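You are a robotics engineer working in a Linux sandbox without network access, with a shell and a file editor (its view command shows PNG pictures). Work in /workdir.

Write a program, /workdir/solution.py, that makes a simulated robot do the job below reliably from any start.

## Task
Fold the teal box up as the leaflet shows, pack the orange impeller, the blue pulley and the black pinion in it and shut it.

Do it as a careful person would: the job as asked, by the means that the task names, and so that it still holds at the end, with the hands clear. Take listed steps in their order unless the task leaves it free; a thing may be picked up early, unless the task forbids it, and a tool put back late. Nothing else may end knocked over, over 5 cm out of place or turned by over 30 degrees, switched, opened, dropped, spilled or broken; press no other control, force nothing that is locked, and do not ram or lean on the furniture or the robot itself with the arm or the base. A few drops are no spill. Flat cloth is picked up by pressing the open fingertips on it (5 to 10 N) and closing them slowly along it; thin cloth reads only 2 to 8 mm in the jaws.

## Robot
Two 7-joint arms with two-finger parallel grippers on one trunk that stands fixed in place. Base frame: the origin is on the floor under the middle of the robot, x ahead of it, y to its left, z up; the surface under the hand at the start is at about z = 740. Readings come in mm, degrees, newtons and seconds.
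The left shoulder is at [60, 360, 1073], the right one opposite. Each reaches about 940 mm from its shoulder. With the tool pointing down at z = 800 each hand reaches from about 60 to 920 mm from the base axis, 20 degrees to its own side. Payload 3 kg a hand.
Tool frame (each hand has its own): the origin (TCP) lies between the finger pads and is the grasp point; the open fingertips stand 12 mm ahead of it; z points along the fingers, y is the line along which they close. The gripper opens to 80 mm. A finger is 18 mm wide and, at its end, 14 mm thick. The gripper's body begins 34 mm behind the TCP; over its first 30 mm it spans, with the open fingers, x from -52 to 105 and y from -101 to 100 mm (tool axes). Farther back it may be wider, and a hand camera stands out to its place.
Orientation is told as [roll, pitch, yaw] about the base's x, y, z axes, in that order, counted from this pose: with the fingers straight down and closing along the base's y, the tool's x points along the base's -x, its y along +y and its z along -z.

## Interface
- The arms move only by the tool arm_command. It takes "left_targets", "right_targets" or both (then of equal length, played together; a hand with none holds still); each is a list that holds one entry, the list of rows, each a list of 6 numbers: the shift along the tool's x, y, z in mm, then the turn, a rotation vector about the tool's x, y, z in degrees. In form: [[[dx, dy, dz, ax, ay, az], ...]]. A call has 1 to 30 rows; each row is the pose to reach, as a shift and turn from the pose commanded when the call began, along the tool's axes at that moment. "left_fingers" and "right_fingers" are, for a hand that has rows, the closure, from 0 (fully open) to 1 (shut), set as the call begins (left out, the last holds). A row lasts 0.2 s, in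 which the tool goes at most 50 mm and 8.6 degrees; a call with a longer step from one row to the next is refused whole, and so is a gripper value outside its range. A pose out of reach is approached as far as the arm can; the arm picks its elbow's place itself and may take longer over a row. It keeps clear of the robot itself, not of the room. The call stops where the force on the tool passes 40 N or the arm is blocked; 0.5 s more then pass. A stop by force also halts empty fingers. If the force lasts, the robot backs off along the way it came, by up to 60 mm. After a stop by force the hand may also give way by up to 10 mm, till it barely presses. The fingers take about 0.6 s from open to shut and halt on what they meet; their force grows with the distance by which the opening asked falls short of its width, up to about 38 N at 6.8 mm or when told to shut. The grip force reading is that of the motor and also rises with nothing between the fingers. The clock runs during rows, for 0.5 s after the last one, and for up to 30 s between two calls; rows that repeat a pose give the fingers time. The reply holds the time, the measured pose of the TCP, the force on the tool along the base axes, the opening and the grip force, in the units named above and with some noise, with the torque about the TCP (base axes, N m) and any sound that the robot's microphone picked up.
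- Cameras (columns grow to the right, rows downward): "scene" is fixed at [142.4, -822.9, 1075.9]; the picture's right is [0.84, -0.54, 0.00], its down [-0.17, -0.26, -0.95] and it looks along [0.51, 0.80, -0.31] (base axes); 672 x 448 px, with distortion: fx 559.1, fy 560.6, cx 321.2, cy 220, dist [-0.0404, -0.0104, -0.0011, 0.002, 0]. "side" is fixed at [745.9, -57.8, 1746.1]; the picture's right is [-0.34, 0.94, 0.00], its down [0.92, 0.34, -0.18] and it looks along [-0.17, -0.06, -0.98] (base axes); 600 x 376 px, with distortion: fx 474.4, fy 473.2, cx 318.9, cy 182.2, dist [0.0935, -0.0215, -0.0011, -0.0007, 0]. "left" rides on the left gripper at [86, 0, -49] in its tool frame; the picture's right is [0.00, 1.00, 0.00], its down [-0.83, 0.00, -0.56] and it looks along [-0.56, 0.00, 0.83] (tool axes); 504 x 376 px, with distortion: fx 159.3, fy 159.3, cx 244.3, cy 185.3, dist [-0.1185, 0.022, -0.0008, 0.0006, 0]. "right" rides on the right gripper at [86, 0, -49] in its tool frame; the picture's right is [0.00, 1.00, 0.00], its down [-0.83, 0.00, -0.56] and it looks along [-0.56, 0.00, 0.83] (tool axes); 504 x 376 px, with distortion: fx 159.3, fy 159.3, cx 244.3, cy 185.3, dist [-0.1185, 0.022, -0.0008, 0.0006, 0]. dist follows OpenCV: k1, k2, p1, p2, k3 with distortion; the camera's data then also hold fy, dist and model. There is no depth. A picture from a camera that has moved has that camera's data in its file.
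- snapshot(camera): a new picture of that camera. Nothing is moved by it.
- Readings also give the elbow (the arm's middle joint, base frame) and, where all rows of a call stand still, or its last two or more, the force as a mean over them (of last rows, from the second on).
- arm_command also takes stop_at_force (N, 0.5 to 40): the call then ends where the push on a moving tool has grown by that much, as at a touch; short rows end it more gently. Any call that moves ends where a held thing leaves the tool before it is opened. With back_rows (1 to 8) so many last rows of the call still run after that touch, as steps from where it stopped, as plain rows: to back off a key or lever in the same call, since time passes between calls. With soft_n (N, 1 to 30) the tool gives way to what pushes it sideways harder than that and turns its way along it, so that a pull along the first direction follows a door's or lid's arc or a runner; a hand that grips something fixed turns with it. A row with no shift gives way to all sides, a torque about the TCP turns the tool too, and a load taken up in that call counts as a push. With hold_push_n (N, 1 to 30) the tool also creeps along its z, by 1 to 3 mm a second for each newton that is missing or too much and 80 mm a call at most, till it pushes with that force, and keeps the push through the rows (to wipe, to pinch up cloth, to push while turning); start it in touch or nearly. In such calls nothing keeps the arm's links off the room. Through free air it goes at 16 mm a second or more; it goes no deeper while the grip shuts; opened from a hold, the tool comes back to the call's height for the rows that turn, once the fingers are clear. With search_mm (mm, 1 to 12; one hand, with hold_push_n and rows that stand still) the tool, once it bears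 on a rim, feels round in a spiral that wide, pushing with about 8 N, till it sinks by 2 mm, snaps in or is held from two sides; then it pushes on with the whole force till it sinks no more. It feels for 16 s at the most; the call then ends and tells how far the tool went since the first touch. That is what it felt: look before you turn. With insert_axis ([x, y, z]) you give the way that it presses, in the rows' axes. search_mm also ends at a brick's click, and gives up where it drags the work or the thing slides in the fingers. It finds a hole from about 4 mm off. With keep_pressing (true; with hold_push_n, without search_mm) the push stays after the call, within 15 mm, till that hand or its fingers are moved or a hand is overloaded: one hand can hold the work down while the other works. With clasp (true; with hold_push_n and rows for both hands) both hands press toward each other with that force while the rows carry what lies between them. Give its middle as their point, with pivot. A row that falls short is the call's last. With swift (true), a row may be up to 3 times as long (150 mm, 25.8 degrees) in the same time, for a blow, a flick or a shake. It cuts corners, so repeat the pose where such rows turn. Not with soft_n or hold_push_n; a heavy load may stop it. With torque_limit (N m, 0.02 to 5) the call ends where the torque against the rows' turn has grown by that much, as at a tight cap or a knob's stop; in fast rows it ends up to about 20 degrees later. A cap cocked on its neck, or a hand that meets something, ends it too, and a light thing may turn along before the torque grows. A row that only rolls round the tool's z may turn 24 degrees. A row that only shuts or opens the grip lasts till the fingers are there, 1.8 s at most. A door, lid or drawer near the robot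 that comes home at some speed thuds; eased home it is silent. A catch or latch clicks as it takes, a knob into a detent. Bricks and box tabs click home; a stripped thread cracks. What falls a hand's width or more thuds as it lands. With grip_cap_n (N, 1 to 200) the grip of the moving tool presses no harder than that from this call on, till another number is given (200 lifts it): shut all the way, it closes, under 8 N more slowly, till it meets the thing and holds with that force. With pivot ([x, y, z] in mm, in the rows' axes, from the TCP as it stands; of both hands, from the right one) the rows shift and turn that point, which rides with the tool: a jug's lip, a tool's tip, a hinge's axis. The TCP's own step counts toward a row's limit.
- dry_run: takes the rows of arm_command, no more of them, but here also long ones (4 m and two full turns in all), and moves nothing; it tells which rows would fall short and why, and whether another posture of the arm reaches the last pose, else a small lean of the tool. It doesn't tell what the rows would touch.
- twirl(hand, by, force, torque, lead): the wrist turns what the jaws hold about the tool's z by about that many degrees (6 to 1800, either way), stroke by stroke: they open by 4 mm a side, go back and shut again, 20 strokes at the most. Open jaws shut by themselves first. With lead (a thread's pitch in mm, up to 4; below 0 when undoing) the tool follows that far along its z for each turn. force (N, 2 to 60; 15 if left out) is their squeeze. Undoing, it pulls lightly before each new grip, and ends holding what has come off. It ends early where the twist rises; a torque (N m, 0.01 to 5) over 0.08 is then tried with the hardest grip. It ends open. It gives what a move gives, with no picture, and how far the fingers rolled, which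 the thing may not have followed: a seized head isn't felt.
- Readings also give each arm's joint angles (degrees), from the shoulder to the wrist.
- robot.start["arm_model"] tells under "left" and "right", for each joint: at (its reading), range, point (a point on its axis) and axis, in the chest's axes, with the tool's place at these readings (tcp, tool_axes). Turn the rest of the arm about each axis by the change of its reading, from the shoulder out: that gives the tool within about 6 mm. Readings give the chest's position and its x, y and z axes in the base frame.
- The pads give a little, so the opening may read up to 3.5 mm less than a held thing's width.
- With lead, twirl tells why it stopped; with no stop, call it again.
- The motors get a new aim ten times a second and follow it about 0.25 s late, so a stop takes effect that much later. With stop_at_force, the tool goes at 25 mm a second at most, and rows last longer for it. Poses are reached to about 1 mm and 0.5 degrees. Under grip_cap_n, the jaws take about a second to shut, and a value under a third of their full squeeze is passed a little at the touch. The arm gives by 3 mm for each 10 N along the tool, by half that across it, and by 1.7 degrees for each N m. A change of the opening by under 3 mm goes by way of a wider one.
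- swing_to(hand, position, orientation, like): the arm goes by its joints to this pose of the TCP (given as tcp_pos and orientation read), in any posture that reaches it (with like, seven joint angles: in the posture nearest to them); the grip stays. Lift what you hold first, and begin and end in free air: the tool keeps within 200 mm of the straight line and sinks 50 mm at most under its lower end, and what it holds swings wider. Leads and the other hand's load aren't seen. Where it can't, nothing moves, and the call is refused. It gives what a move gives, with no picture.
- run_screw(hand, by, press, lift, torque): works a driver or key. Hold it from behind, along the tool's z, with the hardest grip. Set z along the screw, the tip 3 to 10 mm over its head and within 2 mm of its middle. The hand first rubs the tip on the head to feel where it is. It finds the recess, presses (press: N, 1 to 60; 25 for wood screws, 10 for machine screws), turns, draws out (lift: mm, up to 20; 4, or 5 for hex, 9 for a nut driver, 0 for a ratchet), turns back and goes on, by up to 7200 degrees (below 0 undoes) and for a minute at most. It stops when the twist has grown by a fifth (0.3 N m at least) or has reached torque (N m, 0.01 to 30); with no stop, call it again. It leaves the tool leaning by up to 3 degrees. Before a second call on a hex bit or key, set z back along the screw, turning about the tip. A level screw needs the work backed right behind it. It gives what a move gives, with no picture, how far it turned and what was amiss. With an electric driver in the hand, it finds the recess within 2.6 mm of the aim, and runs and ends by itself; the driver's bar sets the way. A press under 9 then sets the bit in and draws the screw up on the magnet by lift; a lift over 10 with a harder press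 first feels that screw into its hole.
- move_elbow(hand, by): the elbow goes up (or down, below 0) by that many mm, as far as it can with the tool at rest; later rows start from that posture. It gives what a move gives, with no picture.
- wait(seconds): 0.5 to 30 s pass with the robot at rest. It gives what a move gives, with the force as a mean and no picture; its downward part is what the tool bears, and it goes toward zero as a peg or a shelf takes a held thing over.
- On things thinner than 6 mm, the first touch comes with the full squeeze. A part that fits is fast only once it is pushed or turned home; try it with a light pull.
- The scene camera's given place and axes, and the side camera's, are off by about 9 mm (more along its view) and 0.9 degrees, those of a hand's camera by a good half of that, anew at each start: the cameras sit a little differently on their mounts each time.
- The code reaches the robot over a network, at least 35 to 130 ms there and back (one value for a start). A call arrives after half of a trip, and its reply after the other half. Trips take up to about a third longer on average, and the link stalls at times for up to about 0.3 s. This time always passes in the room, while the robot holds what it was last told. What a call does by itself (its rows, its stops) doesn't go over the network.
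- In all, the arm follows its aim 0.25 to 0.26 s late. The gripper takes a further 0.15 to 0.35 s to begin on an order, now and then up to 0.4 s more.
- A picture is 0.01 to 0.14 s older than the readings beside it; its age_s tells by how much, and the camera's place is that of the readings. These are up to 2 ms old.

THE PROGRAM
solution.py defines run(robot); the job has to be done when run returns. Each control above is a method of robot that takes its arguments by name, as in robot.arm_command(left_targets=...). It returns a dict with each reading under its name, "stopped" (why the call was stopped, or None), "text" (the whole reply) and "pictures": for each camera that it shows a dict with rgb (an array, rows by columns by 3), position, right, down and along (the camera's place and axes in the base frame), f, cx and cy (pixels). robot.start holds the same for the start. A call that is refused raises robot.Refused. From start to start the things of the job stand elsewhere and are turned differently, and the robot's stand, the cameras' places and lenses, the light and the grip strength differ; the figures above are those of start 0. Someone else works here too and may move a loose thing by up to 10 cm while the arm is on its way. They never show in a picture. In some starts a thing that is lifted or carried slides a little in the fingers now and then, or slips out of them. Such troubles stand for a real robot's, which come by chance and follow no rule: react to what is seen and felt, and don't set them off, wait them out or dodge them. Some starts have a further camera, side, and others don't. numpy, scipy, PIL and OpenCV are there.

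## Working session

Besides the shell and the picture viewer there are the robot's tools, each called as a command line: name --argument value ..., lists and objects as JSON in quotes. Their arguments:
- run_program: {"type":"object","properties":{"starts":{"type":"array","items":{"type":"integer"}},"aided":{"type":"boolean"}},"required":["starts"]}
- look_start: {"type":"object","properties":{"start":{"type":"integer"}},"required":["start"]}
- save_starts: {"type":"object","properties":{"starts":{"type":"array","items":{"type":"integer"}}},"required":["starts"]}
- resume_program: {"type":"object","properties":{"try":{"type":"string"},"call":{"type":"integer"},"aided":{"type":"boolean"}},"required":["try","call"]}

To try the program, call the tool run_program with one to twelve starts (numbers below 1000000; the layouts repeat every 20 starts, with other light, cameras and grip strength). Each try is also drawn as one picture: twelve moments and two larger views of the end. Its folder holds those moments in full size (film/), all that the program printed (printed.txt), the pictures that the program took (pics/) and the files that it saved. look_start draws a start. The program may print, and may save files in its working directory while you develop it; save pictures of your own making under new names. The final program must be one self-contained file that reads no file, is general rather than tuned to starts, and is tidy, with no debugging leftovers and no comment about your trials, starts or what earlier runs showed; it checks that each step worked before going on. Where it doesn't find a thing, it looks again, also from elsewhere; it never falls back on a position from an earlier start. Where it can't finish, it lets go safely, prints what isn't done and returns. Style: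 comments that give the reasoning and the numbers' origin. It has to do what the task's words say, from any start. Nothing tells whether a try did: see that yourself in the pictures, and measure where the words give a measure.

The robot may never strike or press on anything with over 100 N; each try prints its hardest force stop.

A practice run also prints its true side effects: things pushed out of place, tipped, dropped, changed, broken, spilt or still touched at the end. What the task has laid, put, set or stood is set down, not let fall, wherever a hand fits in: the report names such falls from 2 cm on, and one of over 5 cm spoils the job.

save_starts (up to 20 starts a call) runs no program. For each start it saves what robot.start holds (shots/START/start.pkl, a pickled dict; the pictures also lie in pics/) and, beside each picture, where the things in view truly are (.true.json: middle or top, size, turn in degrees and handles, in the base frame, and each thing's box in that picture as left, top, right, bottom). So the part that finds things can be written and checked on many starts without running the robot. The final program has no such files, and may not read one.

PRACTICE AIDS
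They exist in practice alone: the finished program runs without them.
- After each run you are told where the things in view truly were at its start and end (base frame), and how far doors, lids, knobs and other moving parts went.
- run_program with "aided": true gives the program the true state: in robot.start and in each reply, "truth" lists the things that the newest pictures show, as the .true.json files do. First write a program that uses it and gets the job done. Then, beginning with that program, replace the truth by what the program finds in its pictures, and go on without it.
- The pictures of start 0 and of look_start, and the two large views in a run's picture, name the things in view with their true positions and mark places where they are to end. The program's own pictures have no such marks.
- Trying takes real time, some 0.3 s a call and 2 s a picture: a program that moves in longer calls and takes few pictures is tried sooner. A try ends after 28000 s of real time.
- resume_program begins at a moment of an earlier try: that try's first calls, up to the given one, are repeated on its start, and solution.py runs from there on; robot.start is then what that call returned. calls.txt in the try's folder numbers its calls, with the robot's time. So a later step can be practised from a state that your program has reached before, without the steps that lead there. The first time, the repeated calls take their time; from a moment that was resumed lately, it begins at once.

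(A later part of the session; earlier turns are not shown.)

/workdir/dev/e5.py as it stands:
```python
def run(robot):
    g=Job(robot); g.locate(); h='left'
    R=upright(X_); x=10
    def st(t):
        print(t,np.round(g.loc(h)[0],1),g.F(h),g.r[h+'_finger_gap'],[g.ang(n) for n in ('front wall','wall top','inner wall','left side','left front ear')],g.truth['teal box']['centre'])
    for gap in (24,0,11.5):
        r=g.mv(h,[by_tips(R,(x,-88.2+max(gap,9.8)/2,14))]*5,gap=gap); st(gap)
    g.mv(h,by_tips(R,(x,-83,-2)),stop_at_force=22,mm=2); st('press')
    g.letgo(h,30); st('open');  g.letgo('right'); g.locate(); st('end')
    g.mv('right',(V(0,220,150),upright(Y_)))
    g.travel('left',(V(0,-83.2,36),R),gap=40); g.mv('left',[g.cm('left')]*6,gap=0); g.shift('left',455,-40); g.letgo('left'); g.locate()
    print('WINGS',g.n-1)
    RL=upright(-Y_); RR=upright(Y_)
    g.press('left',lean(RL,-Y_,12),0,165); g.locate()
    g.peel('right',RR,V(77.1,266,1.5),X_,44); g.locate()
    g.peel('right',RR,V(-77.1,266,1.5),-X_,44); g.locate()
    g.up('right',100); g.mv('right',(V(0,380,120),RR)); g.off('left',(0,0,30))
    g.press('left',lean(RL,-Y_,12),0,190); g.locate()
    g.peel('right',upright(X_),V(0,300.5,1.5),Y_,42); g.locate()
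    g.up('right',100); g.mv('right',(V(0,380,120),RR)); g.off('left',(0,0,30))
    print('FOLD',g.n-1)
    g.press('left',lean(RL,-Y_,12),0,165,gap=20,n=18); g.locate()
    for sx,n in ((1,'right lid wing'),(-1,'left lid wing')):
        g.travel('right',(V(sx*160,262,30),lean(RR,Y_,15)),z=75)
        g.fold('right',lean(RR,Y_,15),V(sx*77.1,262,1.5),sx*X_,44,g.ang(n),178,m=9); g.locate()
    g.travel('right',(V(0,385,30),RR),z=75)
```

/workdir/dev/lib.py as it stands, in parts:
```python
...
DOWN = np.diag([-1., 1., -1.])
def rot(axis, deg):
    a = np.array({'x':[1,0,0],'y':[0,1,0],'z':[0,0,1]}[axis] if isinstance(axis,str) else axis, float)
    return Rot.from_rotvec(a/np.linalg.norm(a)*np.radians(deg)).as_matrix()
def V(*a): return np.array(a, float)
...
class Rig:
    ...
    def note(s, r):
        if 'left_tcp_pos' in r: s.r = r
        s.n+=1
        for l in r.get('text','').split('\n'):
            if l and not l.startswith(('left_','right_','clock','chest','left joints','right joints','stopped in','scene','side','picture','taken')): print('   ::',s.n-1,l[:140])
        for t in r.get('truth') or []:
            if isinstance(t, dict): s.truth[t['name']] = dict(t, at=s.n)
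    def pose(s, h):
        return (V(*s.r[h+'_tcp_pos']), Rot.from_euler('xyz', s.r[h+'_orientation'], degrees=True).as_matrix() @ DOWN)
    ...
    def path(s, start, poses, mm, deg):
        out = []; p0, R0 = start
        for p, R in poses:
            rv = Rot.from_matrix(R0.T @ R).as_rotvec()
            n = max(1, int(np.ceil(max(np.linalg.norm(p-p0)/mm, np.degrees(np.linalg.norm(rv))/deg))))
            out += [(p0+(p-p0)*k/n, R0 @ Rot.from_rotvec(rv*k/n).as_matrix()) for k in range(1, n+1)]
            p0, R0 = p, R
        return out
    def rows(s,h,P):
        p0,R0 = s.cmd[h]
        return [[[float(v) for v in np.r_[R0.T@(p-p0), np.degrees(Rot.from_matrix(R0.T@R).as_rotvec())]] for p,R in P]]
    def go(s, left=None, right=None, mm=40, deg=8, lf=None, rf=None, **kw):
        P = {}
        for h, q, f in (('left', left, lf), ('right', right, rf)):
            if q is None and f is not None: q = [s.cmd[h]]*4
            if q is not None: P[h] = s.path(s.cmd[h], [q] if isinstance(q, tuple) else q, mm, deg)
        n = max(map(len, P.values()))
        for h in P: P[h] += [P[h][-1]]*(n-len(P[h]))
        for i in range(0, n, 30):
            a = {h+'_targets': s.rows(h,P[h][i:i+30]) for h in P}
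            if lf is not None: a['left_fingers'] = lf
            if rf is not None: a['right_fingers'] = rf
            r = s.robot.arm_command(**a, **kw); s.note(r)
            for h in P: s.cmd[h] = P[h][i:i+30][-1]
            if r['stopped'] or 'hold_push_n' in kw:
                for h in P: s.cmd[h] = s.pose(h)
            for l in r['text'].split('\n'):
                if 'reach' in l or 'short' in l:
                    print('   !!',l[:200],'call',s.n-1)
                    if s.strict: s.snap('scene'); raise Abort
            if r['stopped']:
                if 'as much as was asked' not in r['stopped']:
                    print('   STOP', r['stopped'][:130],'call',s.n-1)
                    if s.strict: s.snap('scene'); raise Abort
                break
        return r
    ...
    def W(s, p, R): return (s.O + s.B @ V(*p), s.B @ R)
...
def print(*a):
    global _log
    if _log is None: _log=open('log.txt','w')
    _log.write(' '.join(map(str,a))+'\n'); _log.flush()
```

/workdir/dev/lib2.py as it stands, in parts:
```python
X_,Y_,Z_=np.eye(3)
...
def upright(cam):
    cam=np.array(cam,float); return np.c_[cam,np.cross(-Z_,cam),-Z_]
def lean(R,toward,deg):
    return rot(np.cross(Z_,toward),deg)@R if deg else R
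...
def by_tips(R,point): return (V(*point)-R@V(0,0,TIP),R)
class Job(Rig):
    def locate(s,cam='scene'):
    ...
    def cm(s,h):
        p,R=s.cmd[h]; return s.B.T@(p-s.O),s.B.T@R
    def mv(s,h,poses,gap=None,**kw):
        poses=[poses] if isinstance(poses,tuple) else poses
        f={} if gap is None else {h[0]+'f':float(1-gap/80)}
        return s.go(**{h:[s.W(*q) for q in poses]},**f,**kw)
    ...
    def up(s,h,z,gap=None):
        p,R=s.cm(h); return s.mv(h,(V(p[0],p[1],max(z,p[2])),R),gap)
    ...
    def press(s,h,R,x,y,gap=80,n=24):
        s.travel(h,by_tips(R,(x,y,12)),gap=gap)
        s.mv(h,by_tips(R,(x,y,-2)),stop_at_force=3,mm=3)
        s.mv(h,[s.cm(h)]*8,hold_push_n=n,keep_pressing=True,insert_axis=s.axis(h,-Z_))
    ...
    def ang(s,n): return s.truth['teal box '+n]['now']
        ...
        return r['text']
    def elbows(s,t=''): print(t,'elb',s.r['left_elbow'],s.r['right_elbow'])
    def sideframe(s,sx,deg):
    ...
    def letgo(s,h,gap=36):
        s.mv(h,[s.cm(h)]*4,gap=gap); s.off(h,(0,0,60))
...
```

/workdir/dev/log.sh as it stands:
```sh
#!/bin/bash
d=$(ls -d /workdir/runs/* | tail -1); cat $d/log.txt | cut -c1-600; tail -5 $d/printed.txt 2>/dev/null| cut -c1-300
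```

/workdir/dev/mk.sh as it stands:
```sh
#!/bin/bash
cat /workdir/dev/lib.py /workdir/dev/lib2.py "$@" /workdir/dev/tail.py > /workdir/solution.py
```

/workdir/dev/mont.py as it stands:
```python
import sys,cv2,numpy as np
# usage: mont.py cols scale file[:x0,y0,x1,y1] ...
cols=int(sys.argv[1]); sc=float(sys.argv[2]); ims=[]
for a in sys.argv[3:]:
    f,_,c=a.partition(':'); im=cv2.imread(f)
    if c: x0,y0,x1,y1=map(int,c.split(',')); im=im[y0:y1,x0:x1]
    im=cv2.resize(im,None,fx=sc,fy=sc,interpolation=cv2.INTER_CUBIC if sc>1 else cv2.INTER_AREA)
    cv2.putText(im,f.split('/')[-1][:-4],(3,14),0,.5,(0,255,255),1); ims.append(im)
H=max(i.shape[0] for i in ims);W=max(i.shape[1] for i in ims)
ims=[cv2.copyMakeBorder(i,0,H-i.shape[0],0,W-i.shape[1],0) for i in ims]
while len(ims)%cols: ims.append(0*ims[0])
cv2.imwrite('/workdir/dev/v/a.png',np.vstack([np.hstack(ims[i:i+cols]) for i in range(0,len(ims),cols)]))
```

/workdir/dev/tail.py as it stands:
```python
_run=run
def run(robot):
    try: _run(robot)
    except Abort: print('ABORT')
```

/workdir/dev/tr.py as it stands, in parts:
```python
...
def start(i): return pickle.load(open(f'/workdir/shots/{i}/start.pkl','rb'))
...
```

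```bash
cd /workdir; dev/log.sh
```

```text
[2 yaw 179.5] box [490.0, -172.0, 743.0] 180.0 tilt 1 fw=89 iw=50 lbe=94 lfe=90 ls=90 rbe=93 rfe=90 rs=90 wt=94
24 [  9.4 -76.6  27.7] [-0.8  0.6  3.7] 24.4 [88.8, 94.2, 64.9, 89.7, 89.5] [490.0, -172.0, 742.0]
0 [  9.6 -84.4  28.3] [ 0.2 -3.1  7.2] 9.1 [90.0, 70.5, 109.6, 88.3, 89.6] [490.0, -171.0, 741.0]
11.5 [ 10.2 -83.   25.7] [ 1.2 -0.9  0.5] 13.8 [89.4, 70.8, 103.2, 88.2, 89.8] [490.0, -171.0, 742.0]
press [  9.2 -83.1  22.1] [-0.3  0.4  1. ] 13.8 [89.5, 70.5, 103.9, 88.2, 89.8] [490.0, -171.0, 741.0]
open [  9.3 -82.5  82.3] [ 0.4 -0.8 -1. ] 30.5 [51.2, 51.2, 56.9, 81.1, 80.3] [490.0, -170.0, 741.0]
[11 yaw 179.8] box [490.0, -171.0, 741.0] 180.0 tilt 0 fw=51 iw=56 lbe=94 lfe=80 ls=80 rbe=90 rfe=80 rs=80 wt=51
end [  8.6 -80.7  82.1] [ 0.3 -0.2 -0.2] 30.5 [51.1, 50.9, 56.5, 80.5, 79.9] [490.0, -171.0, 741.0]
   :: 12 stops so far: 1, the hardest at 40 N
   STOP stopped in row 4 (left hand): the force on the tool passed its limit at 40 N (the readings are from after the stop); the commanded call 12
ABORT
```

```bash
cd /workdir; python3 - <<E
s=open('dev/e5.py').read()
a=s.index("    for gap in (24"); b=s.index("    g.letgo(h,30)")
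s=s[:a]+"""    g.mv(h,[by_tips(R,(x,-76.2,14))]*3+[by_tips(R,(x,-76.2,6))]*2,gap=24,mm=4); st(24)
    g.mv(h,[by_tips(R,(x,-83.2,6))]*6,gap=0,mm=2); st(0)
    g.mv(h,[g.cm(h)]*3,grip_cap_n=6); st('cap')
    g.mv(h,by_tips(R,(x,-83.2,-3)),stop_at_force=25,mm=2); st('press')
    g.mv(h,[g.cm(h)]*4,grip_cap_n=200,gap=24); st('cap')
    if g.ang('wall top')<78: return
"""+s[b:]
open('dev/e5.py','w').write(s)
E
dev/mk.sh dev/e5.py
```

```text
(no output)
```

resume_program --try "runs/036_start2" --call 102 --aided true

```text
start 2: the program ran to its end; ended at 181 s after 3 calls; force stops 0; side effects: flat box front is still touched; flat box inner is still touched; flat box right side is still touched; picture: runs/041_start2/film.png
truly, at the start (base frame, mm): teal box middle [580.0, -120.0, 742.0], turned 170.0 degrees; orange impeller middle [476.0, 163.0, 752.0], turned 87.0 degrees; teal box inside top [580.0, -122.0, 743.0], turned 170.0 degrees; blue pulley middle [633.0, 243.0, 753.0], turned -96.0 degrees; black pinion middle [599.0, 138.0, 753.0], turned -170.0 degrees; teal box back wall middle [561.0, -231.0, 742.0], turned to -0.1 degrees (shut 90.0, open 0.0); teal box left back ear middle [667.0, -249.0, 742.0], turned to -0.0 degrees (shut 90.0, open 0.0); teal box left side middle [686.0, -138.0, 742.0], turned to -0.0 degrees (shut 90.0, open 0.0); box leaflet middle [835.0, -209.0, 873.0], turned -92.0 degrees; teal box right back ear middle [456.0, -212.0, 742.0], turned to -0.0 degrees (shut 90.0, open 0.0); teal box lid middle [543.0, -336.0, 741.0], turned to 0.1 degrees (shut 90.0, open 0.0); teal box left lid wing middle [638.0, -356.0, 741.0], turned to 0.0 degrees (shut 90.0, open 0.0); teal box right side middle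 [474.0, -102.0, 742.0], turned to -0.0 degrees (shut 90.0, open 0.0); teal box right lid wing middle [447.0, -323.0, 741.0], turned to 0.0 degrees (shut 90.0, open 0.0); teal box front wall middle [599.0, -10.0, 742.0], turned to 0.0 degrees (shut 90.0, open 0.0); teal box left front ear middle [705.0, -28.0, 742.0], turned to 0.0 degrees (shut 90.0, open 0.0)
truly, at the end (base frame, mm): teal box middle [490.0, -172.0, 743.0], turned 180.0 degrees; orange impeller middle [476.0, 163.0, 752.0], turned 87.0 degrees; blue pulley middle [633.0, 243.0, 753.0], turned -96.0 degrees; black pinion middle [599.0, 138.0, 753.0], turned -170.0 degrees; teal box inner wall middle [490.0, -100.0, 770.0], turned to 67.7 degrees (shut 90.0, open 0.0); teal box front wall middle [490.0, -85.0, 769.0], turned to 88.8 degrees (shut 90.0, open 0.0); teal box wall top middle [489.0, -88.0, 794.0], turned to 93.1 degrees (shut 90.0, open 0.0); teal box right back ear middle [436.0, -254.0, 768.0], turned to 92.8 degrees (shut 90.0, open 0.0); teal box right front ear middle [438.0, -88.0, 768.0], turned to 89.7 degrees (shut 90.0, open 0.0); teal box right side middle [408.0, -172.0, 767.0], turned to 89.4 degrees (shut 90.0, open 0.0); teal box back wall middle [489.0, -284.0, 743.0], turned to 0.5 degrees (shut 90.0, open 0.0); teal box left side middle [571.0, -173.0, 770.0], turned to 89.5 degrees (shut 90.0, open 0.0); teal box left back ear middle [542.0, -254.0, 770.0], turned to 93.7 degrees (shut 90.0, open 0.0); teal box right lid wing middle [392.0, -394.0, 742.0], turned to 0.4 degrees (shut 90.0, open 0.0); teal box lid middle [489.0, -391.0, 744.0], turned to -0.2 degrees (shut 90.0, open 0.0); teal box left lid wing middle [586.0, -395.0, 746.0], turned to 0.2 degrees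 (shut 90.0, open 0.0)
truly, parts that move: teal box back wall turns from 90 (shut) to 0 (open) degrees: -0.1 at the start, -0.1 to 0.5 on the way, 0.5 at the end; teal box left back ear turns from 90 (shut) to 0 (open) degrees: -0 at the start, -0 to 93.7 on the way, 93.7 at the end; teal box left side turns from 90 (shut) to 0 (open) degrees: -0 at the start, -0 to 89.7 on the way, 89.5 at the end; teal box right back ear turns from 90 (shut) to 0 (open) degrees: -0 at the start, -0 to 92.8 on the way, 92.8 at the end; teal box lid turns from 90 (shut) to 0 (open) degrees: 0.1 at the start, -0.2 to 0.1 on the way, -0.2 at the end; teal box left lid wing turns from 90 (shut) to 0 (open) degrees: 0 at the start, 0 to 0.2 on the way, 0.2 at the end; teal box right side turns from 90 (shut) to 0 (open) degrees: -0 at the start, -0 to 89.5 on the way, 89.4 at the end; teal box right lid wing turns from 90 (shut) to 0 (open) degrees: 0 at the start, 0 to 0.4 on the way, 0.4 at the end
```

```bash
cd /workdir; dev/log.sh
```

```text
[2 yaw 179.5] box [490.0, -172.0, 743.0] 180.0 tilt 1 fw=89 iw=50 lbe=94 lfe=90 ls=90 rbe=93 rfe=90 rs=90 wt=94
   STOP stopped in row 7 (left hand): the held thing left the tool; the commanded pose is now the measured one call 2
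ABORT
```

```bash
cd /workdir; python3 - <<E
s=open('dev/lib.py').read()
s=s.replace("""            if r['stopped']:
                if 'as much""","""            if r['stopped'] and 'left the tool' in r['stopped']:
                k=i+int(r['stopped'].split('row ')[1].split()[0])-1; print('   (left tool)',k)
                return s.go(**{h:P[h][k:] for h in P},mm=mm,deg=deg,lf=lf,rf=rf,**kw)
            if r['stopped']:
                if 'as much""")
open('dev/lib.py','w').write(s)
E
dev/mk.sh dev/e5.py
```

```text
(no output)
```

resume_program --try "runs/036_start2" --call 102 --aided true

```text
start 2: the program ran to its end; ended at 221 s after 25 calls; force stops 0; side effects: flat box lid is still touched; picture: runs/042_start2/film.png
truly, at the start (base frame, mm): teal box middle [580.0, -120.0, 742.0], turned 170.0 degrees; orange impeller middle [476.0, 163.0, 752.0], turned 87.0 degrees; teal box inside top [580.0, -122.0, 743.0], turned 170.0 degrees; blue pulley middle [633.0, 243.0, 753.0], turned -96.0 degrees; black pinion middle [599.0, 138.0, 753.0], turned -170.0 degrees; teal box back wall middle [561.0, -231.0, 742.0], turned to -0.1 degrees (shut 90.0, open 0.0); teal box left back ear middle [667.0, -249.0, 742.0], turned to -0.0 degrees (shut 90.0, open 0.0); teal box left side middle [686.0, -138.0, 742.0], turned to -0.0 degrees (shut 90.0, open 0.0); box leaflet middle [835.0, -209.0, 873.0], turned -92.0 degrees; teal box right back ear middle [456.0, -212.0, 742.0], turned to -0.0 degrees (shut 90.0, open 0.0); teal box lid middle [543.0, -336.0, 741.0], turned to 0.1 degrees (shut 90.0, open 0.0); teal box left lid wing middle [638.0, -356.0, 741.0], turned to 0.0 degrees (shut 90.0, open 0.0); teal box right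 side middle [474.0, -102.0, 742.0], turned to -0.0 degrees (shut 90.0, open 0.0); teal box right lid wing middle [447.0, -323.0, 741.0], turned to 0.0 degrees (shut 90.0, open 0.0); teal box front wall middle [599.0, -10.0, 742.0], turned to 0.0 degrees (shut 90.0, open 0.0); teal box left front ear middle [705.0, -28.0, 742.0], turned to 0.0 degrees (shut 90.0, open 0.0)
truly, at the end (base frame, mm): teal box middle [457.0, -40.0, 742.0], turned -180.0 degrees; orange impeller middle [476.0, 163.0, 752.0], turned 87.0 degrees; teal box inside top [457.0, -41.0, 743.0], turned -180.0 degrees; blue pulley middle [633.0, 243.0, 753.0], turned -96.0 degrees; black pinion middle [599.0, 138.0, 753.0], turned -170.0 degrees; teal box back wall middle [457.0, -152.0, 741.0], turned to -0.1 degrees (shut 90.0, open 0.0); teal box lid middle [457.0, -259.0, 741.0], turned to 0.1 degrees (shut 90.0, open 0.0); teal box right lid wing middle [360.0, -262.0, 742.0], turned to 0.4 degrees (shut 90.0, open 0.0); teal box left back ear middle [510.0, -121.0, 768.0], turned to 93.6 degrees (shut 90.0, open 0.0); teal box right back ear middle [403.0, -121.0, 768.0], turned to 92.8 degrees (shut 90.0, open 0.0); teal box left lid wing middle [554.0, -262.0, 742.0], turned to 0.3 degrees (shut 90.0, open 0.0); teal box lid flap middle [457.0, -361.0, 741.0], turned to 0.0 degrees (shut 90.0, open 0.0); teal box left side middle [539.0, -40.0, 767.0], turned to 88.8 degrees (shut 90.0, open 0.0); teal box right side middle [375.0, -40.0, 767.0], turned to 88.7 degrees (shut 90.0, open 0.0); teal box inner wall middle [457.0, 40.0, 768.0], turned to 98.9 degrees (shut 90.0, open 0.0); teal box wall top middle [457.0, 44.0, 793.0], turned to 80.2 degrees (shut 90.0, open 0.0)
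truly, parts that move: teal box back wall turns from 90 (shut) to 0 (open) degrees: -0.1 at the start, -0.1 to 0.5 on the way, -0.1 at the end; teal box left back ear turns from 90 (shut) to 0 (open) degrees: -0 at the start, -0 to 93.7 on the way, 93.6 at the end; teal box left side turns from 90 (shut) to 0 (open) degrees: -0 at the start, -0 to 89.7 on the way, 88.8 at the end; teal box right back ear turns from 90 (shut) to 0 (open) degrees: -0 at the start, -0 to 92.8 on the way, 92.8 at the end; teal box lid turns from 90 (shut) to 0 (open) degrees: 0.1 at the start, -0.2 to 0.1 on the way, 0.1 at the end; teal box left lid wing turns from 90 (shut) to 0 (open) degrees: 0 at the start, 0 to 0.3 on the way, 0.3 at the end; teal box right side turns from 90 (shut) to 0 (open) degrees: -0 at the start, -0 to 89.5 on the way, 88.7 at the end; teal box right lid wing turns from 90 (shut) to 0 (open) degrees: 0 at the start, 0 to 0.4 on the way, 0.4 at the end
```

```bash
cd /workdir; dev/log.sh
```

```text
[2 yaw 179.5] box [490.0, -172.0, 743.0] 180.0 tilt 1 fw=89 iw=50 lbe=94 lfe=90 ls=90 rbe=93 rfe=90 rs=90 wt=94
   (left tool) 6
24 [  9.2 -76.   21.7] [ 1.  -1.9  5.9] 24.8 [88.8, 93.1, 67.7, 89.5, 89.5] [490.0, -172.0, 741.0]
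0 [  8.7 -83.3  22.6] [ 0.2 -4.1  7.9] 8.9 [90.0, 70.5, 109.6, 88.3, 89.6] [490.0, -172.0, 741.0]
cap [  8.7 -83.3  22.3] [-0.1 -3.   7.2] 9.4 [90.0, 73.0, 107.2, 88.4, 89.6] [490.0, -172.0, 741.0]
   :: 6 heard: click, click
press [  8.4 -82.9  21. ] [ 5.1 -8.  21.8] 9.4 [90.0, 79.9, 100.2, 88.8, 89.6] [490.0, -172.0, 741.0]
cap [  8.6 -83.   21.6] [ 0.1 -0.5  0.9] 24.4 [89.8, 80.0, 99.0, 88.8, 89.6] [490.0, -172.0, 742.0]
open [  9.2 -82.7  69.8] [-0.2  1.1  0.3] 30.3 [89.5, 80.0, 99.0, 88.8, 89.6] [490.0, -172.0, 742.0]
[13 yaw 179.5] box [490.0, -172.0, 741.0] 180.0 tilt 0 fw=90 iw=99 lbe=94 lfe=90 ls=89 rbe=93 rfe=90 rs=89 wt=80
end [  9.3 -82.6  69.9] [-0.2 -0.6 -1.2] 30.3 [89.5, 80.0, 99.0, 88.8, 89.6] [490.0, -172.0, 741.0]
[20 yaw -179.9] box [456.0, -39.0, 741.0] 180.0 tilt 0 fw=90 iw=99 lbe=94 lfe=90 ls=89 rbe=93 rfe=90 rs=89 wt=80
WINGS 19
[24 yaw 179.9] box [456.0, -39.0, 742.0] 180.0 tilt 0 fw=90? iw=99 lbe=94 lfe=90? ls=89 rbe=93 rfe=90? rs=89 wt=80
   :: 24 right hand out of reach, approached as far as the arm can: row 8 (row 8: the arm would meet the other arm; short by 6.0 mm and 0.0 degrees)
   :: 24 the left forearm leant on something, up to 21 N
   !! right hand out of reach, approached as far as the arm can: row 8 (row 8: the arm would meet the other arm; short by 6.0 mm and 0.0 degrees) call 24
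ABORT
```

```bash
cd /workdir
cat > dev/kin.py <<E
class Arm:
    def __init__(s,start,h):
        m=start['arm_model'][h]; s.sign=1 if h=='left' else -1
        s.at=np.array(m['at']); s.range=np.array(m['range']); C=np.array(start['chest axes']).T; c=np.array(start['chest position'])
        s.pt=np.array(m['point'])@C.T+c; s.ax=np.array(m['axis'])@C.T; s.ax/=np.linalg.norm(s.ax,axis=1)[:,None]
        s.tcp=C@m['tcp']+c; s.R=C@np.array(m['tool_axes']).T
    def fk(s,q):
        R=np.eye(3); t=np.zeros(3); P=[];A=[]
        for a,p,d in zip(s.ax,s.pt,np.radians(q-s.at)):
            P.append(R@p+t); A.append(R@a)
            Q=cv2.Rodrigues(a*d)[0]; t=t+R@(p-Q@p); R=R@Q
        return R@s.tcp+t,R@s.R,np.array(P),np.array(A)
    def swivel(s,P):
        u=P[4]-P[0]; u/=np.linalg.norm(u); up=Z_-u*u[2]; up/=np.linalg.norm(up); e=P[3]-P[0]
        return np.degrees(np.arctan2(s.sign*np.cross(up,u)@e,up@e))
    def ik(s,pose,sw,q=None):
        q=s.at.copy() if q is None else np.array(q,float)
        def err(q):
            p,R,P,A=s.fk(q)
            return np.r_[(pose[0]-p)/5,np.degrees(cv2.Rodrigues(pose[1]@R.T)[0].ravel()),sw-s.swivel(P)]
        for i in range(60):
            e=err(q)
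            if np.abs(e).max()<.05: return q
            J=np.array([(e-err(q+d*.01))/.01 for d in np.eye(7)]).T
            d=np.linalg.solve(J.T@J+1e-3*np.eye(7),J.T@e); q=np.clip(q+d*min(1,15/np.abs(d).max()),*s.range.T)
        return None
E
python3 - <<E
exec(open('dev/lib.py').read().split('_log=None')[0]); exec(open('dev/lib2.py').read()); exec(open('dev/kin.py').read())
import sys; sys.path.insert(0,'dev')
from tr import *
s=start(2); print(s['arm_model']['left'])
for h in ('left','right'):
    a=Arm(s,h); q=np.array(s[h+'_joint angles']); p,R,P,A=a.fk(q); print(h,q,p,s[h+'_tcp_pos'],P[3],s[h+'_elbow'],a.swivel(P)); print(np.round(R,2))
    sg=1 if h=='left' else -1
    for y in (-300,-100,100):
      for sw in (0,30,50,70):
        q=a.ik((V(470,y,780),upright(V(0,sg,0))),sw)
        if q is None: print(y,sw,None); continue
        p,R,P,A=a.fk(q); print(y,sw,np.round(q),np.round(P[3]),np.round(P[4]),np.round(A[5],2))
E
```

```text
{'at': [14.58, -6.64, 4.61, 132.27, 0.66, 54.36, 18.78], 'range': [[-164.0, 164.0], [-99.0, 99.0], [-164.0, 164.0], [6.0, 174.0], [-164.0, 164.0], [-33.0, 179.0], [-209.0, 119.0]], 'point': [[60.0, 360.0, 0.0], [60.0, 360.0, 0.0], [24.6, 369.2, 313.9], [102.0, 342.2, 323.4], [442.7, 225.4, 166.7], [442.7, 225.4, 166.7], [526.0, 197.1, 59.7]], 'axis': [[0.0, 0.0, -1.0], [0.2517, 0.9678, 0.0], [0.112, -0.0291, -0.9933], [0.3281, 0.9446, 0.0093], [-0.7694, 0.2615, 0.5827], [0.3218, 0.9468, 0.0], [0.0, 0.0, 1.0]], 'slides': [False, False, False, False, False, False, False], 'tcp': [526.0, 197.1, -40.3], 'tool_axes': [[-1.0, -0.0001, 0.0], [-0.0001, 1.0, 0.0], [0.0, 0.0, -1.0]]}
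left [ 14.6  -6.6   4.6 132.3   0.7  54.4  18.8] [ 525.50122479  197.25825138 1032.26172037] [526.1, 197.0, 1032.7] [ 102.11699313  342.3420413  1396.56854957] [101.0, 340.6, 1397.5] -0.575794526238051
[[-1. -0. -0.]
 [-0.  1.  0.]
 [ 0.  0. -1.]]
-300 0 [ 58.  66.   0.  57.  -0.  57. -32.] [ 230.   87. 1127.] [ 424. -225.  987.] [0.85 0.53 0.  ]
-300 30 None
-300 50 None
-300 70 None
-100 0 [ 48.  38.   0. 111.  -0.  31. -42.] [ 232.  167. 1273.] [411. -34. 987.] [0.75 0.67 0.  ]
-100 30 None
-100 50 None
-100 70 None
100 0 [ 32.  24.   0. 139.  -0.  17. -58.] [ 232.  251. 1329.] [396. 147. 987.] [0.54 0.84 0.  ]
100 30 [ 155.  -40. -130.  134.  -61.   34.  -16.] [ 307.  404. 1282.] [446. 185. 987.] [0.96 0.28 0.  ]
100 50 [ 142.  -56. -116.  132.  -77.   50.   -9.] [ 328.  478. 1218.] [456. 187. 987.] [ 0.99  0.16 -0.  ]
100 70 [ 134.  -74. -107.  131.  -89.   67.   -7.] [ 333.  529. 1134.] [459. 187. 987.] [ 0.99  0.12 -0.  ]
right [ 11.    7.3   5.1 122.4  -0.8  50.3  16.7] [ 596.44573054 -205.82101884  987.59061137] [596.4, -205.5, 987.3] [ 177.91904759 -329.34350058 1376.18500961] [177.3, -329.3, 1373.0] 0.6556582549738537
[[-1.  0.  0.]
 [ 0.  1.  0.]
 [-0.  0. -1.]]
-300 0 [  8.  18.   0. 152.  -0.  11. -82.] [ 233. -335. 1349.] [ 383. -313.  987.] [-0.15  0.99 -0.  ]
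-300 30 [-59.  36.  55. 145. -69.  31. -33.] [ 234. -518. 1300.] [ 422. -373.  987.] [-0.83  0.55 -0.  ]
-300 50 [-72.  54.  67. 144. -83.  49. -28.] [ 216. -598. 1233.] [ 428. -377.  987.] [-0.88  0.48  0.  ]
-300 70 [-80.  73.  73. 144. -93.  66. -28.] [ 193. -649. 1145.] [ 429. -378.  987.] [-0.88  0.47  0.  ]
-100 0 [ 32.  24.   0. 139.  -0.  17. -58.] [ 232. -251. 1329.] [ 396. -147.  987.] [-0.54  0.84 -0.  ]
-100 30 [-25.  40.  50. 134. -61.  34. -16.] [ 307. -404. 1282.] [ 446. -185.  987.] [-0.96  0.28 -0.  ]
-100 50 [-38.  57.  64. 132. -77.  50.  -9.] [ 328. -478. 1218.] [ 456. -187.  987.] [-0.99  0.16  0.  ]
-100 70 [-46.  75.  73. 131. -89.  67.  -7.] [ 333. -529. 1135.] [ 459. -187.  987.] [-0.99  0.13  0.  ]
100 0 [ 48.  38.   0. 111.  -0.  31. -42.] [ 232. -167. 1273.] [411.  34. 987.] [-0.75  0.67  0.  ]
100 30 [  9.  49.  41. 108. -48.  42. -12.] [ 327. -264. 1235.] [451.  14. 987.] [-0.98  0.22 -0.  ]
100 50 [ -5.  63.  59. 106. -67.  55.  -4.] [ 365. -315. 1181.] [464.  12. 987.] [-1.    0.07 -0.  ]
100 70 [-12.  78.  72. 105. -83.  69.  -1.] [ 384. -350. 1112.] [469.  12. 987.] [-1.    0.01 -0.  ]
```

```bash
cd /workdir; sed -i 's/q=s.at.copy() if q is None/q=np.array([0.,45,45,125,-55,40,-20]) if q is None/' dev/kin.py; sed -i 's#/workdir/dev/lib2.py#/workdir/dev/lib2.py /workdir/dev/kin.py#' dev/mk.sh
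python3 - <<E
s=open('dev/lib2.py').read()
s=s.replace("""    def elbows(s,t=''): print(t,'elb',s.r['left_elbow'],s.r['right_elbow'])""","""    def arm(s,h): return Arm(s.robot.start if 'arm_model' in s.robot.start else pickle.load(open('/workdir/shots/2/start.pkl','rb')),h)
    def elbows(s,t=''):
        print(t,'swivel',[round(s.arm(h).swivel(s.arm(h).fk(V(*s.r[h+'_joint angles']))[2])) for h in ('left','right')],[np.round(s.r[h+'_joint angles']) for h in ('left','right')])
    def swing(s,h,pose,sw=45):
        p,R=s.W(*pose); q=s.arm(h).ik((p,R),sw)
        r=s.robot.swing_to(hand=h,position=p.tolist(),orientation=Rot.from_matrix(R@DOWN.T).as_euler('xyz',degrees=True).tolist(),like=q.tolist()); s.note(r); s.cmd[h]=s.pose(h); print('swing',np.round(q),np.round(s.pose(h)[0]-p,1)); s.elbows()""")
open('dev/lib2.py','w').write(s)
s=open('dev/e5.py').read()
a=s.index("    R=upright(X_)"); b=s.index("    print('WINGS'")
s=s[:a]+s[b:]
s=s.replace("    g.press('left',lean(RL,-Y_,12),0,165); g.locate()","    g.mv('left',(V(0,-100,160),upright(X_))); g.swing('right',(V(0,330,160),RR)); g.swing('left',(V(0,0,160),RL))\n    g.press('left',lean(RL,-Y_,5),0,175); g.locate()")
s=s.replace("g.locate()\n","g.locate(); g.elbows()\n")
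open('dev/e5.py','w').write(s)
E
cat dev/e5.py; dev/mk.sh dev/e5.py
```

```text
def run(robot):
    g=Job(robot); g.locate(); h='left'
    print('WINGS',g.n-1)
    RL=upright(-Y_); RR=upright(Y_)
    g.mv('left',(V(0,-100,160),upright(X_))); g.swing('right',(V(0,330,160),RR)); g.swing('left',(V(0,0,160),RL))
    g.press('left',lean(RL,-Y_,5),0,175); g.locate(); g.elbows()
    g.peel('right',RR,V(77.1,266,1.5),X_,44); g.locate(); g.elbows()
    g.peel('right',RR,V(-77.1,266,1.5),-X_,44); g.locate(); g.elbows()
    g.up('right',100); g.mv('right',(V(0,380,120),RR)); g.off('left',(0,0,30))
    g.press('left',lean(RL,-Y_,12),0,190); g.locate(); g.elbows()
    g.peel('right',upright(X_),V(0,300.5,1.5),Y_,42); g.locate(); g.elbows()
    g.up('right',100); g.mv('right',(V(0,380,120),RR)); g.off('left',(0,0,30))
    print('FOLD',g.n-1)
    g.press('left',lean(RL,-Y_,12),0,165,gap=20,n=18); g.locate(); g.elbows()
    for sx,n in ((1,'right lid wing'),(-1,'left lid wing')):
        g.travel('right',(V(sx*160,262,30),lean(RR,Y_,15)),z=75)
        g.fold('right',lean(RR,Y_,15),V(sx*77.1,262,1.5),sx*X_,44,g.ang(n),178,m=9); g.locate(); g.elbows()
    g.travel('right',(V(0,385,30),RR),z=75)
```

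resume_program --try "runs/042_start2" --call 121 --aided true

```text
start 2: the program ran to its end; ended at 227 s after 10 calls; force stops 0; side effects: flat box lid is still touched; picture: runs/043_start2/film.png
truly, at the start (base frame, mm): teal box middle [580.0, -120.0, 742.0], turned 170.0 degrees; orange impeller middle [476.0, 163.0, 752.0], turned 87.0 degrees; teal box inside top [580.0, -122.0, 743.0], turned 170.0 degrees; blue pulley middle [633.0, 243.0, 753.0], turned -96.0 degrees; black pinion middle [599.0, 138.0, 753.0], turned -170.0 degrees; teal box back wall middle [561.0, -231.0, 742.0], turned to -0.1 degrees (shut 90.0, open 0.0); teal box left back ear middle [667.0, -249.0, 742.0], turned to -0.0 degrees (shut 90.0, open 0.0); teal box left side middle [686.0, -138.0, 742.0], turned to -0.0 degrees (shut 90.0, open 0.0); box leaflet middle [835.0, -209.0, 873.0], turned -92.0 degrees; teal box right back ear middle [456.0, -212.0, 742.0], turned to -0.0 degrees (shut 90.0, open 0.0); teal box lid middle [543.0, -336.0, 741.0], turned to 0.1 degrees (shut 90.0, open 0.0); teal box left lid wing middle [638.0, -356.0, 741.0], turned to 0.0 degrees (shut 90.0, open 0.0); teal box right side middle [474.0, -102.0, 742.0], turned to -0.0 degrees (shut 90.0, open 0.0); teal box right lid wing middle [447.0, -323.0, 741.0], turned to 0.0 degrees (shut 90.0, open 0.0); teal box front wall middle [599.0, -10.0, 742.0], turned to 0.0 degrees (shut 90.0, open 0.0); teal box left front ear middle [705.0, -28.0, 742.0], turned to 0.0 degrees (shut 90.0, open 0.0)
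truly, at the end (base frame, mm): teal box middle [456.0, -40.0, 742.0], turned -180.0 degrees; orange impeller middle [476.0, 163.0, 752.0], turned 87.0 degrees; teal box inside top [456.0, -42.0, 743.0], turned -180.0 degrees; blue pulley middle [633.0, 243.0, 753.0], turned -96.0 degrees; black pinion middle [599.0, 138.0, 753.0], turned -170.0 degrees; teal box lid middle [456.0, -259.0, 741.0], turned to 0.1 degrees (shut 90.0, open 0.0); teal box back wall middle [456.0, -152.0, 741.0], turned to -0.1 degrees (shut 90.0, open 0.0); teal box right lid wing middle [360.0, -262.0, 742.0], turned to 0.4 degrees (shut 90.0, open 0.0); teal box right back ear middle [403.0, -122.0, 768.0], turned to 92.8 degrees (shut 90.0, open 0.0); teal box left back ear middle [510.0, -121.0, 768.0], turned to 93.6 degrees (shut 90.0, open 0.0); teal box left lid wing middle [553.0, -262.0, 742.0], turned to 0.2 degrees (shut 90.0, open 0.0); teal box lid flap middle [456.0, -362.0, 741.0], turned to 0.0 degrees (shut 90.0, open 0.0); teal box left side middle [538.0, -40.0, 767.0], turned to 88.8 degrees (shut 90.0, open 0.0); teal box right side middle [374.0, -40.0, 767.0], turned to 88.7 degrees (shut 90.0, open 0.0); teal box inner wall middle [456.0, 40.0, 768.0], turned to 98.9 degrees (shut 90.0, open 0.0); teal box wall top middle [456.0, 44.0, 793.0], turned to 80.2 degrees (shut 90.0, open 0.0)
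truly, parts that move: teal box back wall turns from 90 (shut) to 0 (open) degrees: -0.1 at the start, -0.1 to 0.5 on the way, -0.1 at the end; teal box left back ear turns from 90 (shut) to 0 (open) degrees: -0 at the start, -0 to 93.7 on the way, 93.6 at the end; teal box left side turns from 90 (shut) to 0 (open) degrees: -0 at the start, -0 to 89.7 on the way, 88.8 at the end; teal box right back ear turns from 90 (shut) to 0 (open) degrees: -0 at the start, -0 to 92.8 on the way, 92.8 at the end; teal box lid turns from 90 (shut) to 0 (open) degrees: 0.1 at the start, -0.2 to 0.1 on the way, 0.1 at the end; teal box left lid wing turns from 90 (shut) to 0 (open) degrees: 0 at the start, 0 to 0.2 on the way, 0.2 at the end; teal box right side turns from 90 (shut) to 0 (open) degrees: -0 at the start, -0 to 89.5 on the way, 88.7 at the end; teal box right lid wing turns from 90 (shut) to 0 (open) degrees: 0 at the start, 0 to 0.4 on the way, 0.4 at the end
```

```bash
cd /workdir; dev/log.sh | sed 's/array//g; s/\.,/,/g; s/  */ /g'
```

```text
[2 yaw -179.9] box [456.0, -39.0, 741.0] 180.0 tilt 0 fw=90 iw=99 lbe=94 lfe=90 ls=89 rbe=93 rfe=90 rs=89 wt=80
WINGS 1
swing [-103. 45. 95. 152. -61. 54. -49.] [ 0.7 -0.4 0.7]
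 swivel [0, 45] [([ 34, 7, 4, 138, -1, 35, 39.]), ([-103, 45, 95, 151, -60, 53, -49.])]
swing [-23. 47. 73. 120. -56. 58. -9.] [ 0.3 0.2 -0.3]
 swivel [42, 45] [([-22, 45, 72, 121, -54, 56, -10.]), ([-103, 45, 95, 152, -60, 53, -49.])]
[9 yaw 179.9] box [456.0, -40.0, 742.0] -180.0 tilt 0 fw=90? iw=99 lbe=94 lfe=90? ls=89 rbe=93 rfe=90? rs=89 wt=80
 swivel [48, 45] [([ 14, 69, 52, 87, -62, 51, -5.]), ([-103, 45, 95, 152, -60, 53, -49.])]
 :: 9 right hand out of reach, approached as far as the arm can: row 6 (row 6: the arm would meet the robot's body; short by 22.0 mm and 0.0 degre
 !! right hand out of reach, approached as far as the arm can: row 6 (row 6: the arm would meet the robot's body; short by 22.0 mm and 0.0 degrees) call 9
ABORT
```

```bash
cd /workdir
python3 dev/mont.py 4 0.55 shots/{1,4,7,9,11,12,14,18}/pics/000_side.png shots/{1,4,7,9}/pics/000_scene.png
```

```text
(no output)
```

View /workdir/dev/v/a.png

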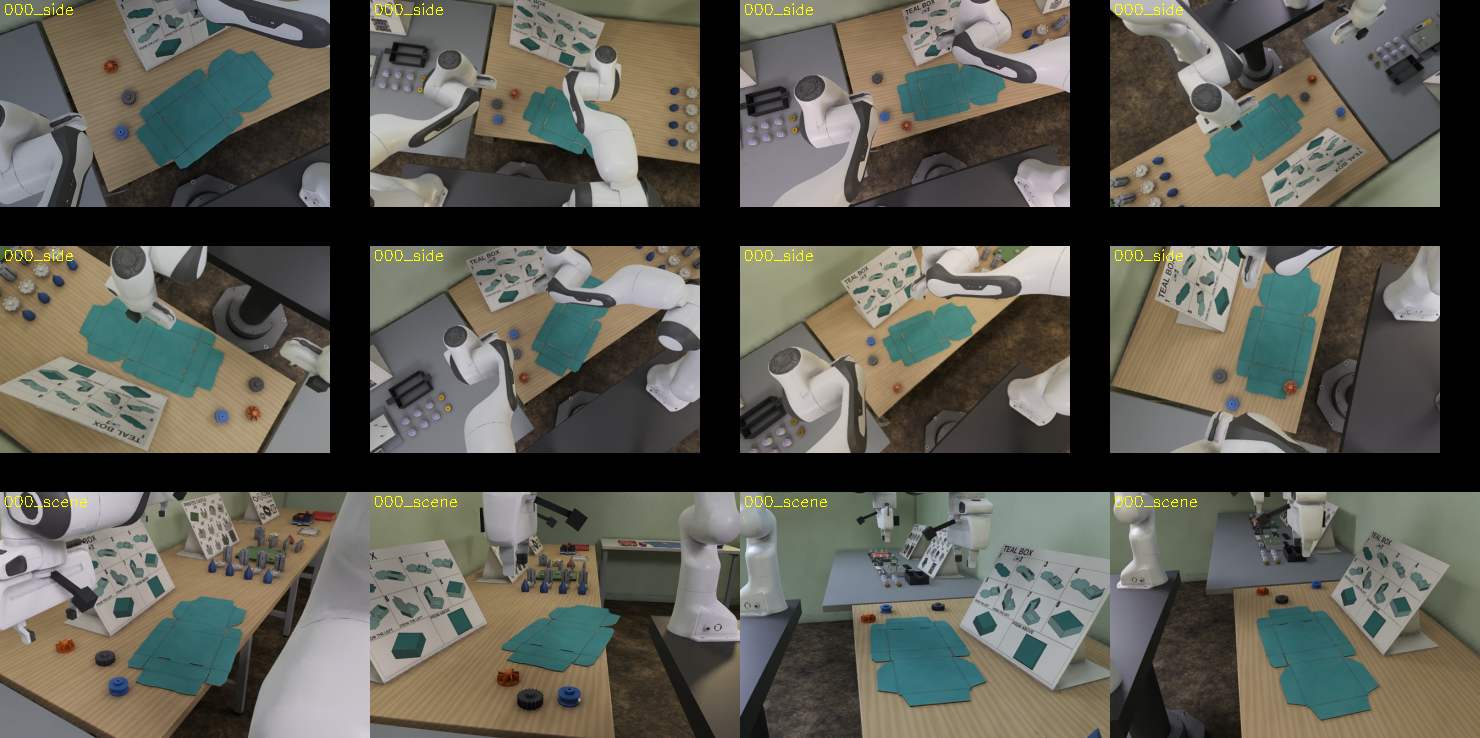

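```bash
cd /workdir; cat >> dev/kin.py <<E
    def balls(s,q):
        p,R,P,A=s.fk(q); w=P[4]; n=-s.sign*A[5]; f=A[4]*np.sign(A[4]@(w-P[3])); z=R[:,2]; fl=p-210*z
        seg=lambda a,b,r,k:[np.r_[a+(b-a)*t,r] for t in np.linspace(0,1,k)]
        root=seg(P[0]-Z_*300,P[0],70,5)+seg(P[0]-A[1]*70,P[0]+A[1]*70,62,3)
        upper=seg(P[0],P[2],60,5)+seg(P[3]-A[3]*55,P[3]+A[3]*55,60,3)+seg(w-f*380,w-f*200,58,4)
        wrist=seg(w-f*190+n*65,w+n*88,45,6)+seg(w+n*40,fl,52,4)+seg(fl-z*35,fl+z*70,48,3)
        return np.array(root),np.array(upper),np.array(wrist)
def gap(a,b): return (np.linalg.norm(a[:,None,:3]-b[None,:,:3],axis=2)-a[:,None,3]-b[None,:,3]).min()
E
cat > dev/cl.py <<E
exec(open('dev/lib.py').read().split('_log=None')[0]); exec(open('dev/lib2.py').read()); exec(open('dev/kin.py').read())
import sys; sys.path.insert(0,'dev')
from tr import *
S=start(2); AR={h:Arm(S,h) for h in ('left','right')}
RL=upright(-Y_); RR=upright(Y_)
def conf(h,box,pose,sw):
    B=rot('z',box[2]); q=AR[h].ik((V(box[0],box[1],740)+B@pose[0],B@pose[1]),sw)
    return q
def ev(box,L,Rr,sl,sr):
    ql=conf('left',box,L,sl); qr=conf('right',box,Rr,sr)
    if ql is None or qr is None: return ('noL' if ql is None else 'noR')
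    a=AR['left'].balls(ql); b=AR['right'].balls(qr)
    return round(gap(np.vstack(a),np.vstack(b))),round(gap(a[0],a[2])),round(gap(b[0],b[2])),int(ql[3]),int(qr[3])
if __name__=='__main__':
  for n,box,L,Rr in [('042',(456,-39,180),by_tips(lean(RL,-Y_,12),(0,165,3)),(V(141,266,16),RR)),
   ('043',(456,-39,180),by_tips(lean(RL,-Y_,5),(0,175,3)),(V(141,266,16),RR)),
   ('034',(490,-170,180),by_tips(lean(RL,-Y_,8),(73,-49,24)),(V(82,62,38),lean(RR,Y_,17))),
   ('035',(490,-170,180),by_tips(lean(RL,-Y_,17),(73,-49,24)),(V(82,62,38),lean(RR,Y_,19))),
   ('031near',(580,-120,170),by_tips(lean(upright(X_),-X_,7),(15,-70,3)),(V(153,68,16),RR)),
   ('031far',(429,-150,180),by_tips(lean(upright(X_),-X_,7),(25,-70,3)),(V(-153,68,16),RR)),
   ('031fold',(429,-150,180),by_tips(lean(upright(X_),-X_,7),(25,-70,3)),(V(-55,68,30),RR))]:
    print(n,[ev(box,L,Rr,a,b) for a,b in ((0,0),(40,0),(40,15),(40,30),(45,45))])
E
python3 dev/cl.py
```

```text
042 [(39, 372, 62, 99, 161), (98, 292, 62, 95, 161), (98, 292, 43, 95, 163), (98, 292, 19, 95, 164), (98, 288, 9, 94, 165)]
043 [(27, 375, 62, 92, 161), (75, 310, 62, 88, 161), (75, 310, 43, 88, 163), (75, 310, 19, 88, 164), (75, 307, 9, 88, 165)]
034 [(77, 319, 203, 119, 135), (77, 229, 203, 114, 135), 'noR', (77, 229, 70, 114, 154), (77, 227, 69, 113, 152)]
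035 [(105, 341, 195, 120, 136), (105, 218, 195, 117, 136), 'noR', (105, 218, 69, 117, 154), (105, 216, 69, 117, 152)]
031near [(9, 373, 199, 92, 151), (62, 311, 199, 89, 151), (62, 311, 129, 89, 146), (62, 311, 117, 89, 144), (66, 307, 112, 89, 143)]
031far [(-10, 316, 282, 119, 126), (-10, 231, 282, 115, 126), (33, 231, 233, 115, 124), (61, 231, 213, 115, 122), (74, 228, 204, 114, 120)]
031fold [(0, 316, 222, 119, 145), (5, 231, 222, 115, 145), (45, 231, 155, 115, 141), (45, 231, 140, 115, 139), (45, 228, 135, 114, 138)]
```

```bash
cd /workdir; cat > dev/e5.py <<E
def run(robot):
    g=Job(robot); g.strict=False; g.O=V(0,0,740); g.B=np.eye(3); D=[]
    rng=np.random.default_rng(1); RL=upright(Y_); RR=upright(-Y_)
    def rec(tag,r):
        t=[l for l in r['text'].split('\n') if 'reach' in l or 'leant' in l or 'stopped' in l]
        D.append((tag,V(*g.r['left_joint angles']),V(*g.r['right_joint angles']),t))
        for h in g.cmd: g.cmd[h]=g.pose(h)
    for k in range(18):
        x=rng.uniform(380,560); y=rng.uniform(-200,0); dx=rng.choice([-130,-60,0,0,60,130]); sl,sr=[(0,0),(30,0),(30,25),(45,35)][k%4]
        L=lean(RL,Y_,rng.choice([0,0,10])); R=lean(RR,-Y_,rng.choice([0,0,10]))
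        try:
            g.swing('left',(V(x,y+260,130),L),sl+.5); g.swing('right',(V(x+dx,y-170,130),R),sr+.5)
        except Exception as e: print('ref',k,str(e)[:100]); continue
        g.mv('left',(V(x,y+60,130),L))
        for yy in (-100,-70,-40,-10,20):
            if yy>-50 and abs(dx)<220 and yy>-20: break
            r=g.mv('right',(V(x+dx,y+yy,130),R),mm=15); rec(('arm',k,sl,sr,round(x),round(y),dx,60-yy),r)
            if D[-1][3]: break
        g.mv('left',(V(x,y+260,130),L)); g.mv('right',(V(x+dx,y-170,130),R))
    g.mv('left',(V(500,300,130),RL))
    for sr in (0,15,30,45):
      for y in (-150,-260,-360):
        try: g.swing('right',(V(480,y,130),RR),sr+.5)
        except Exception as e: print('ref',str(e)[:100]); continue
        r=g.mv('right',(V(240,y,130),RR),mm=15); rec(('body',sr,y,g.r['right_tcp_pos'][0]),r); g.mv('right',(V(480,y,130),RR))
    pickle.dump(D,open('D.pkl','wb'))
E
dev/mk.sh dev/e5.py
```

```text
(no output)
```

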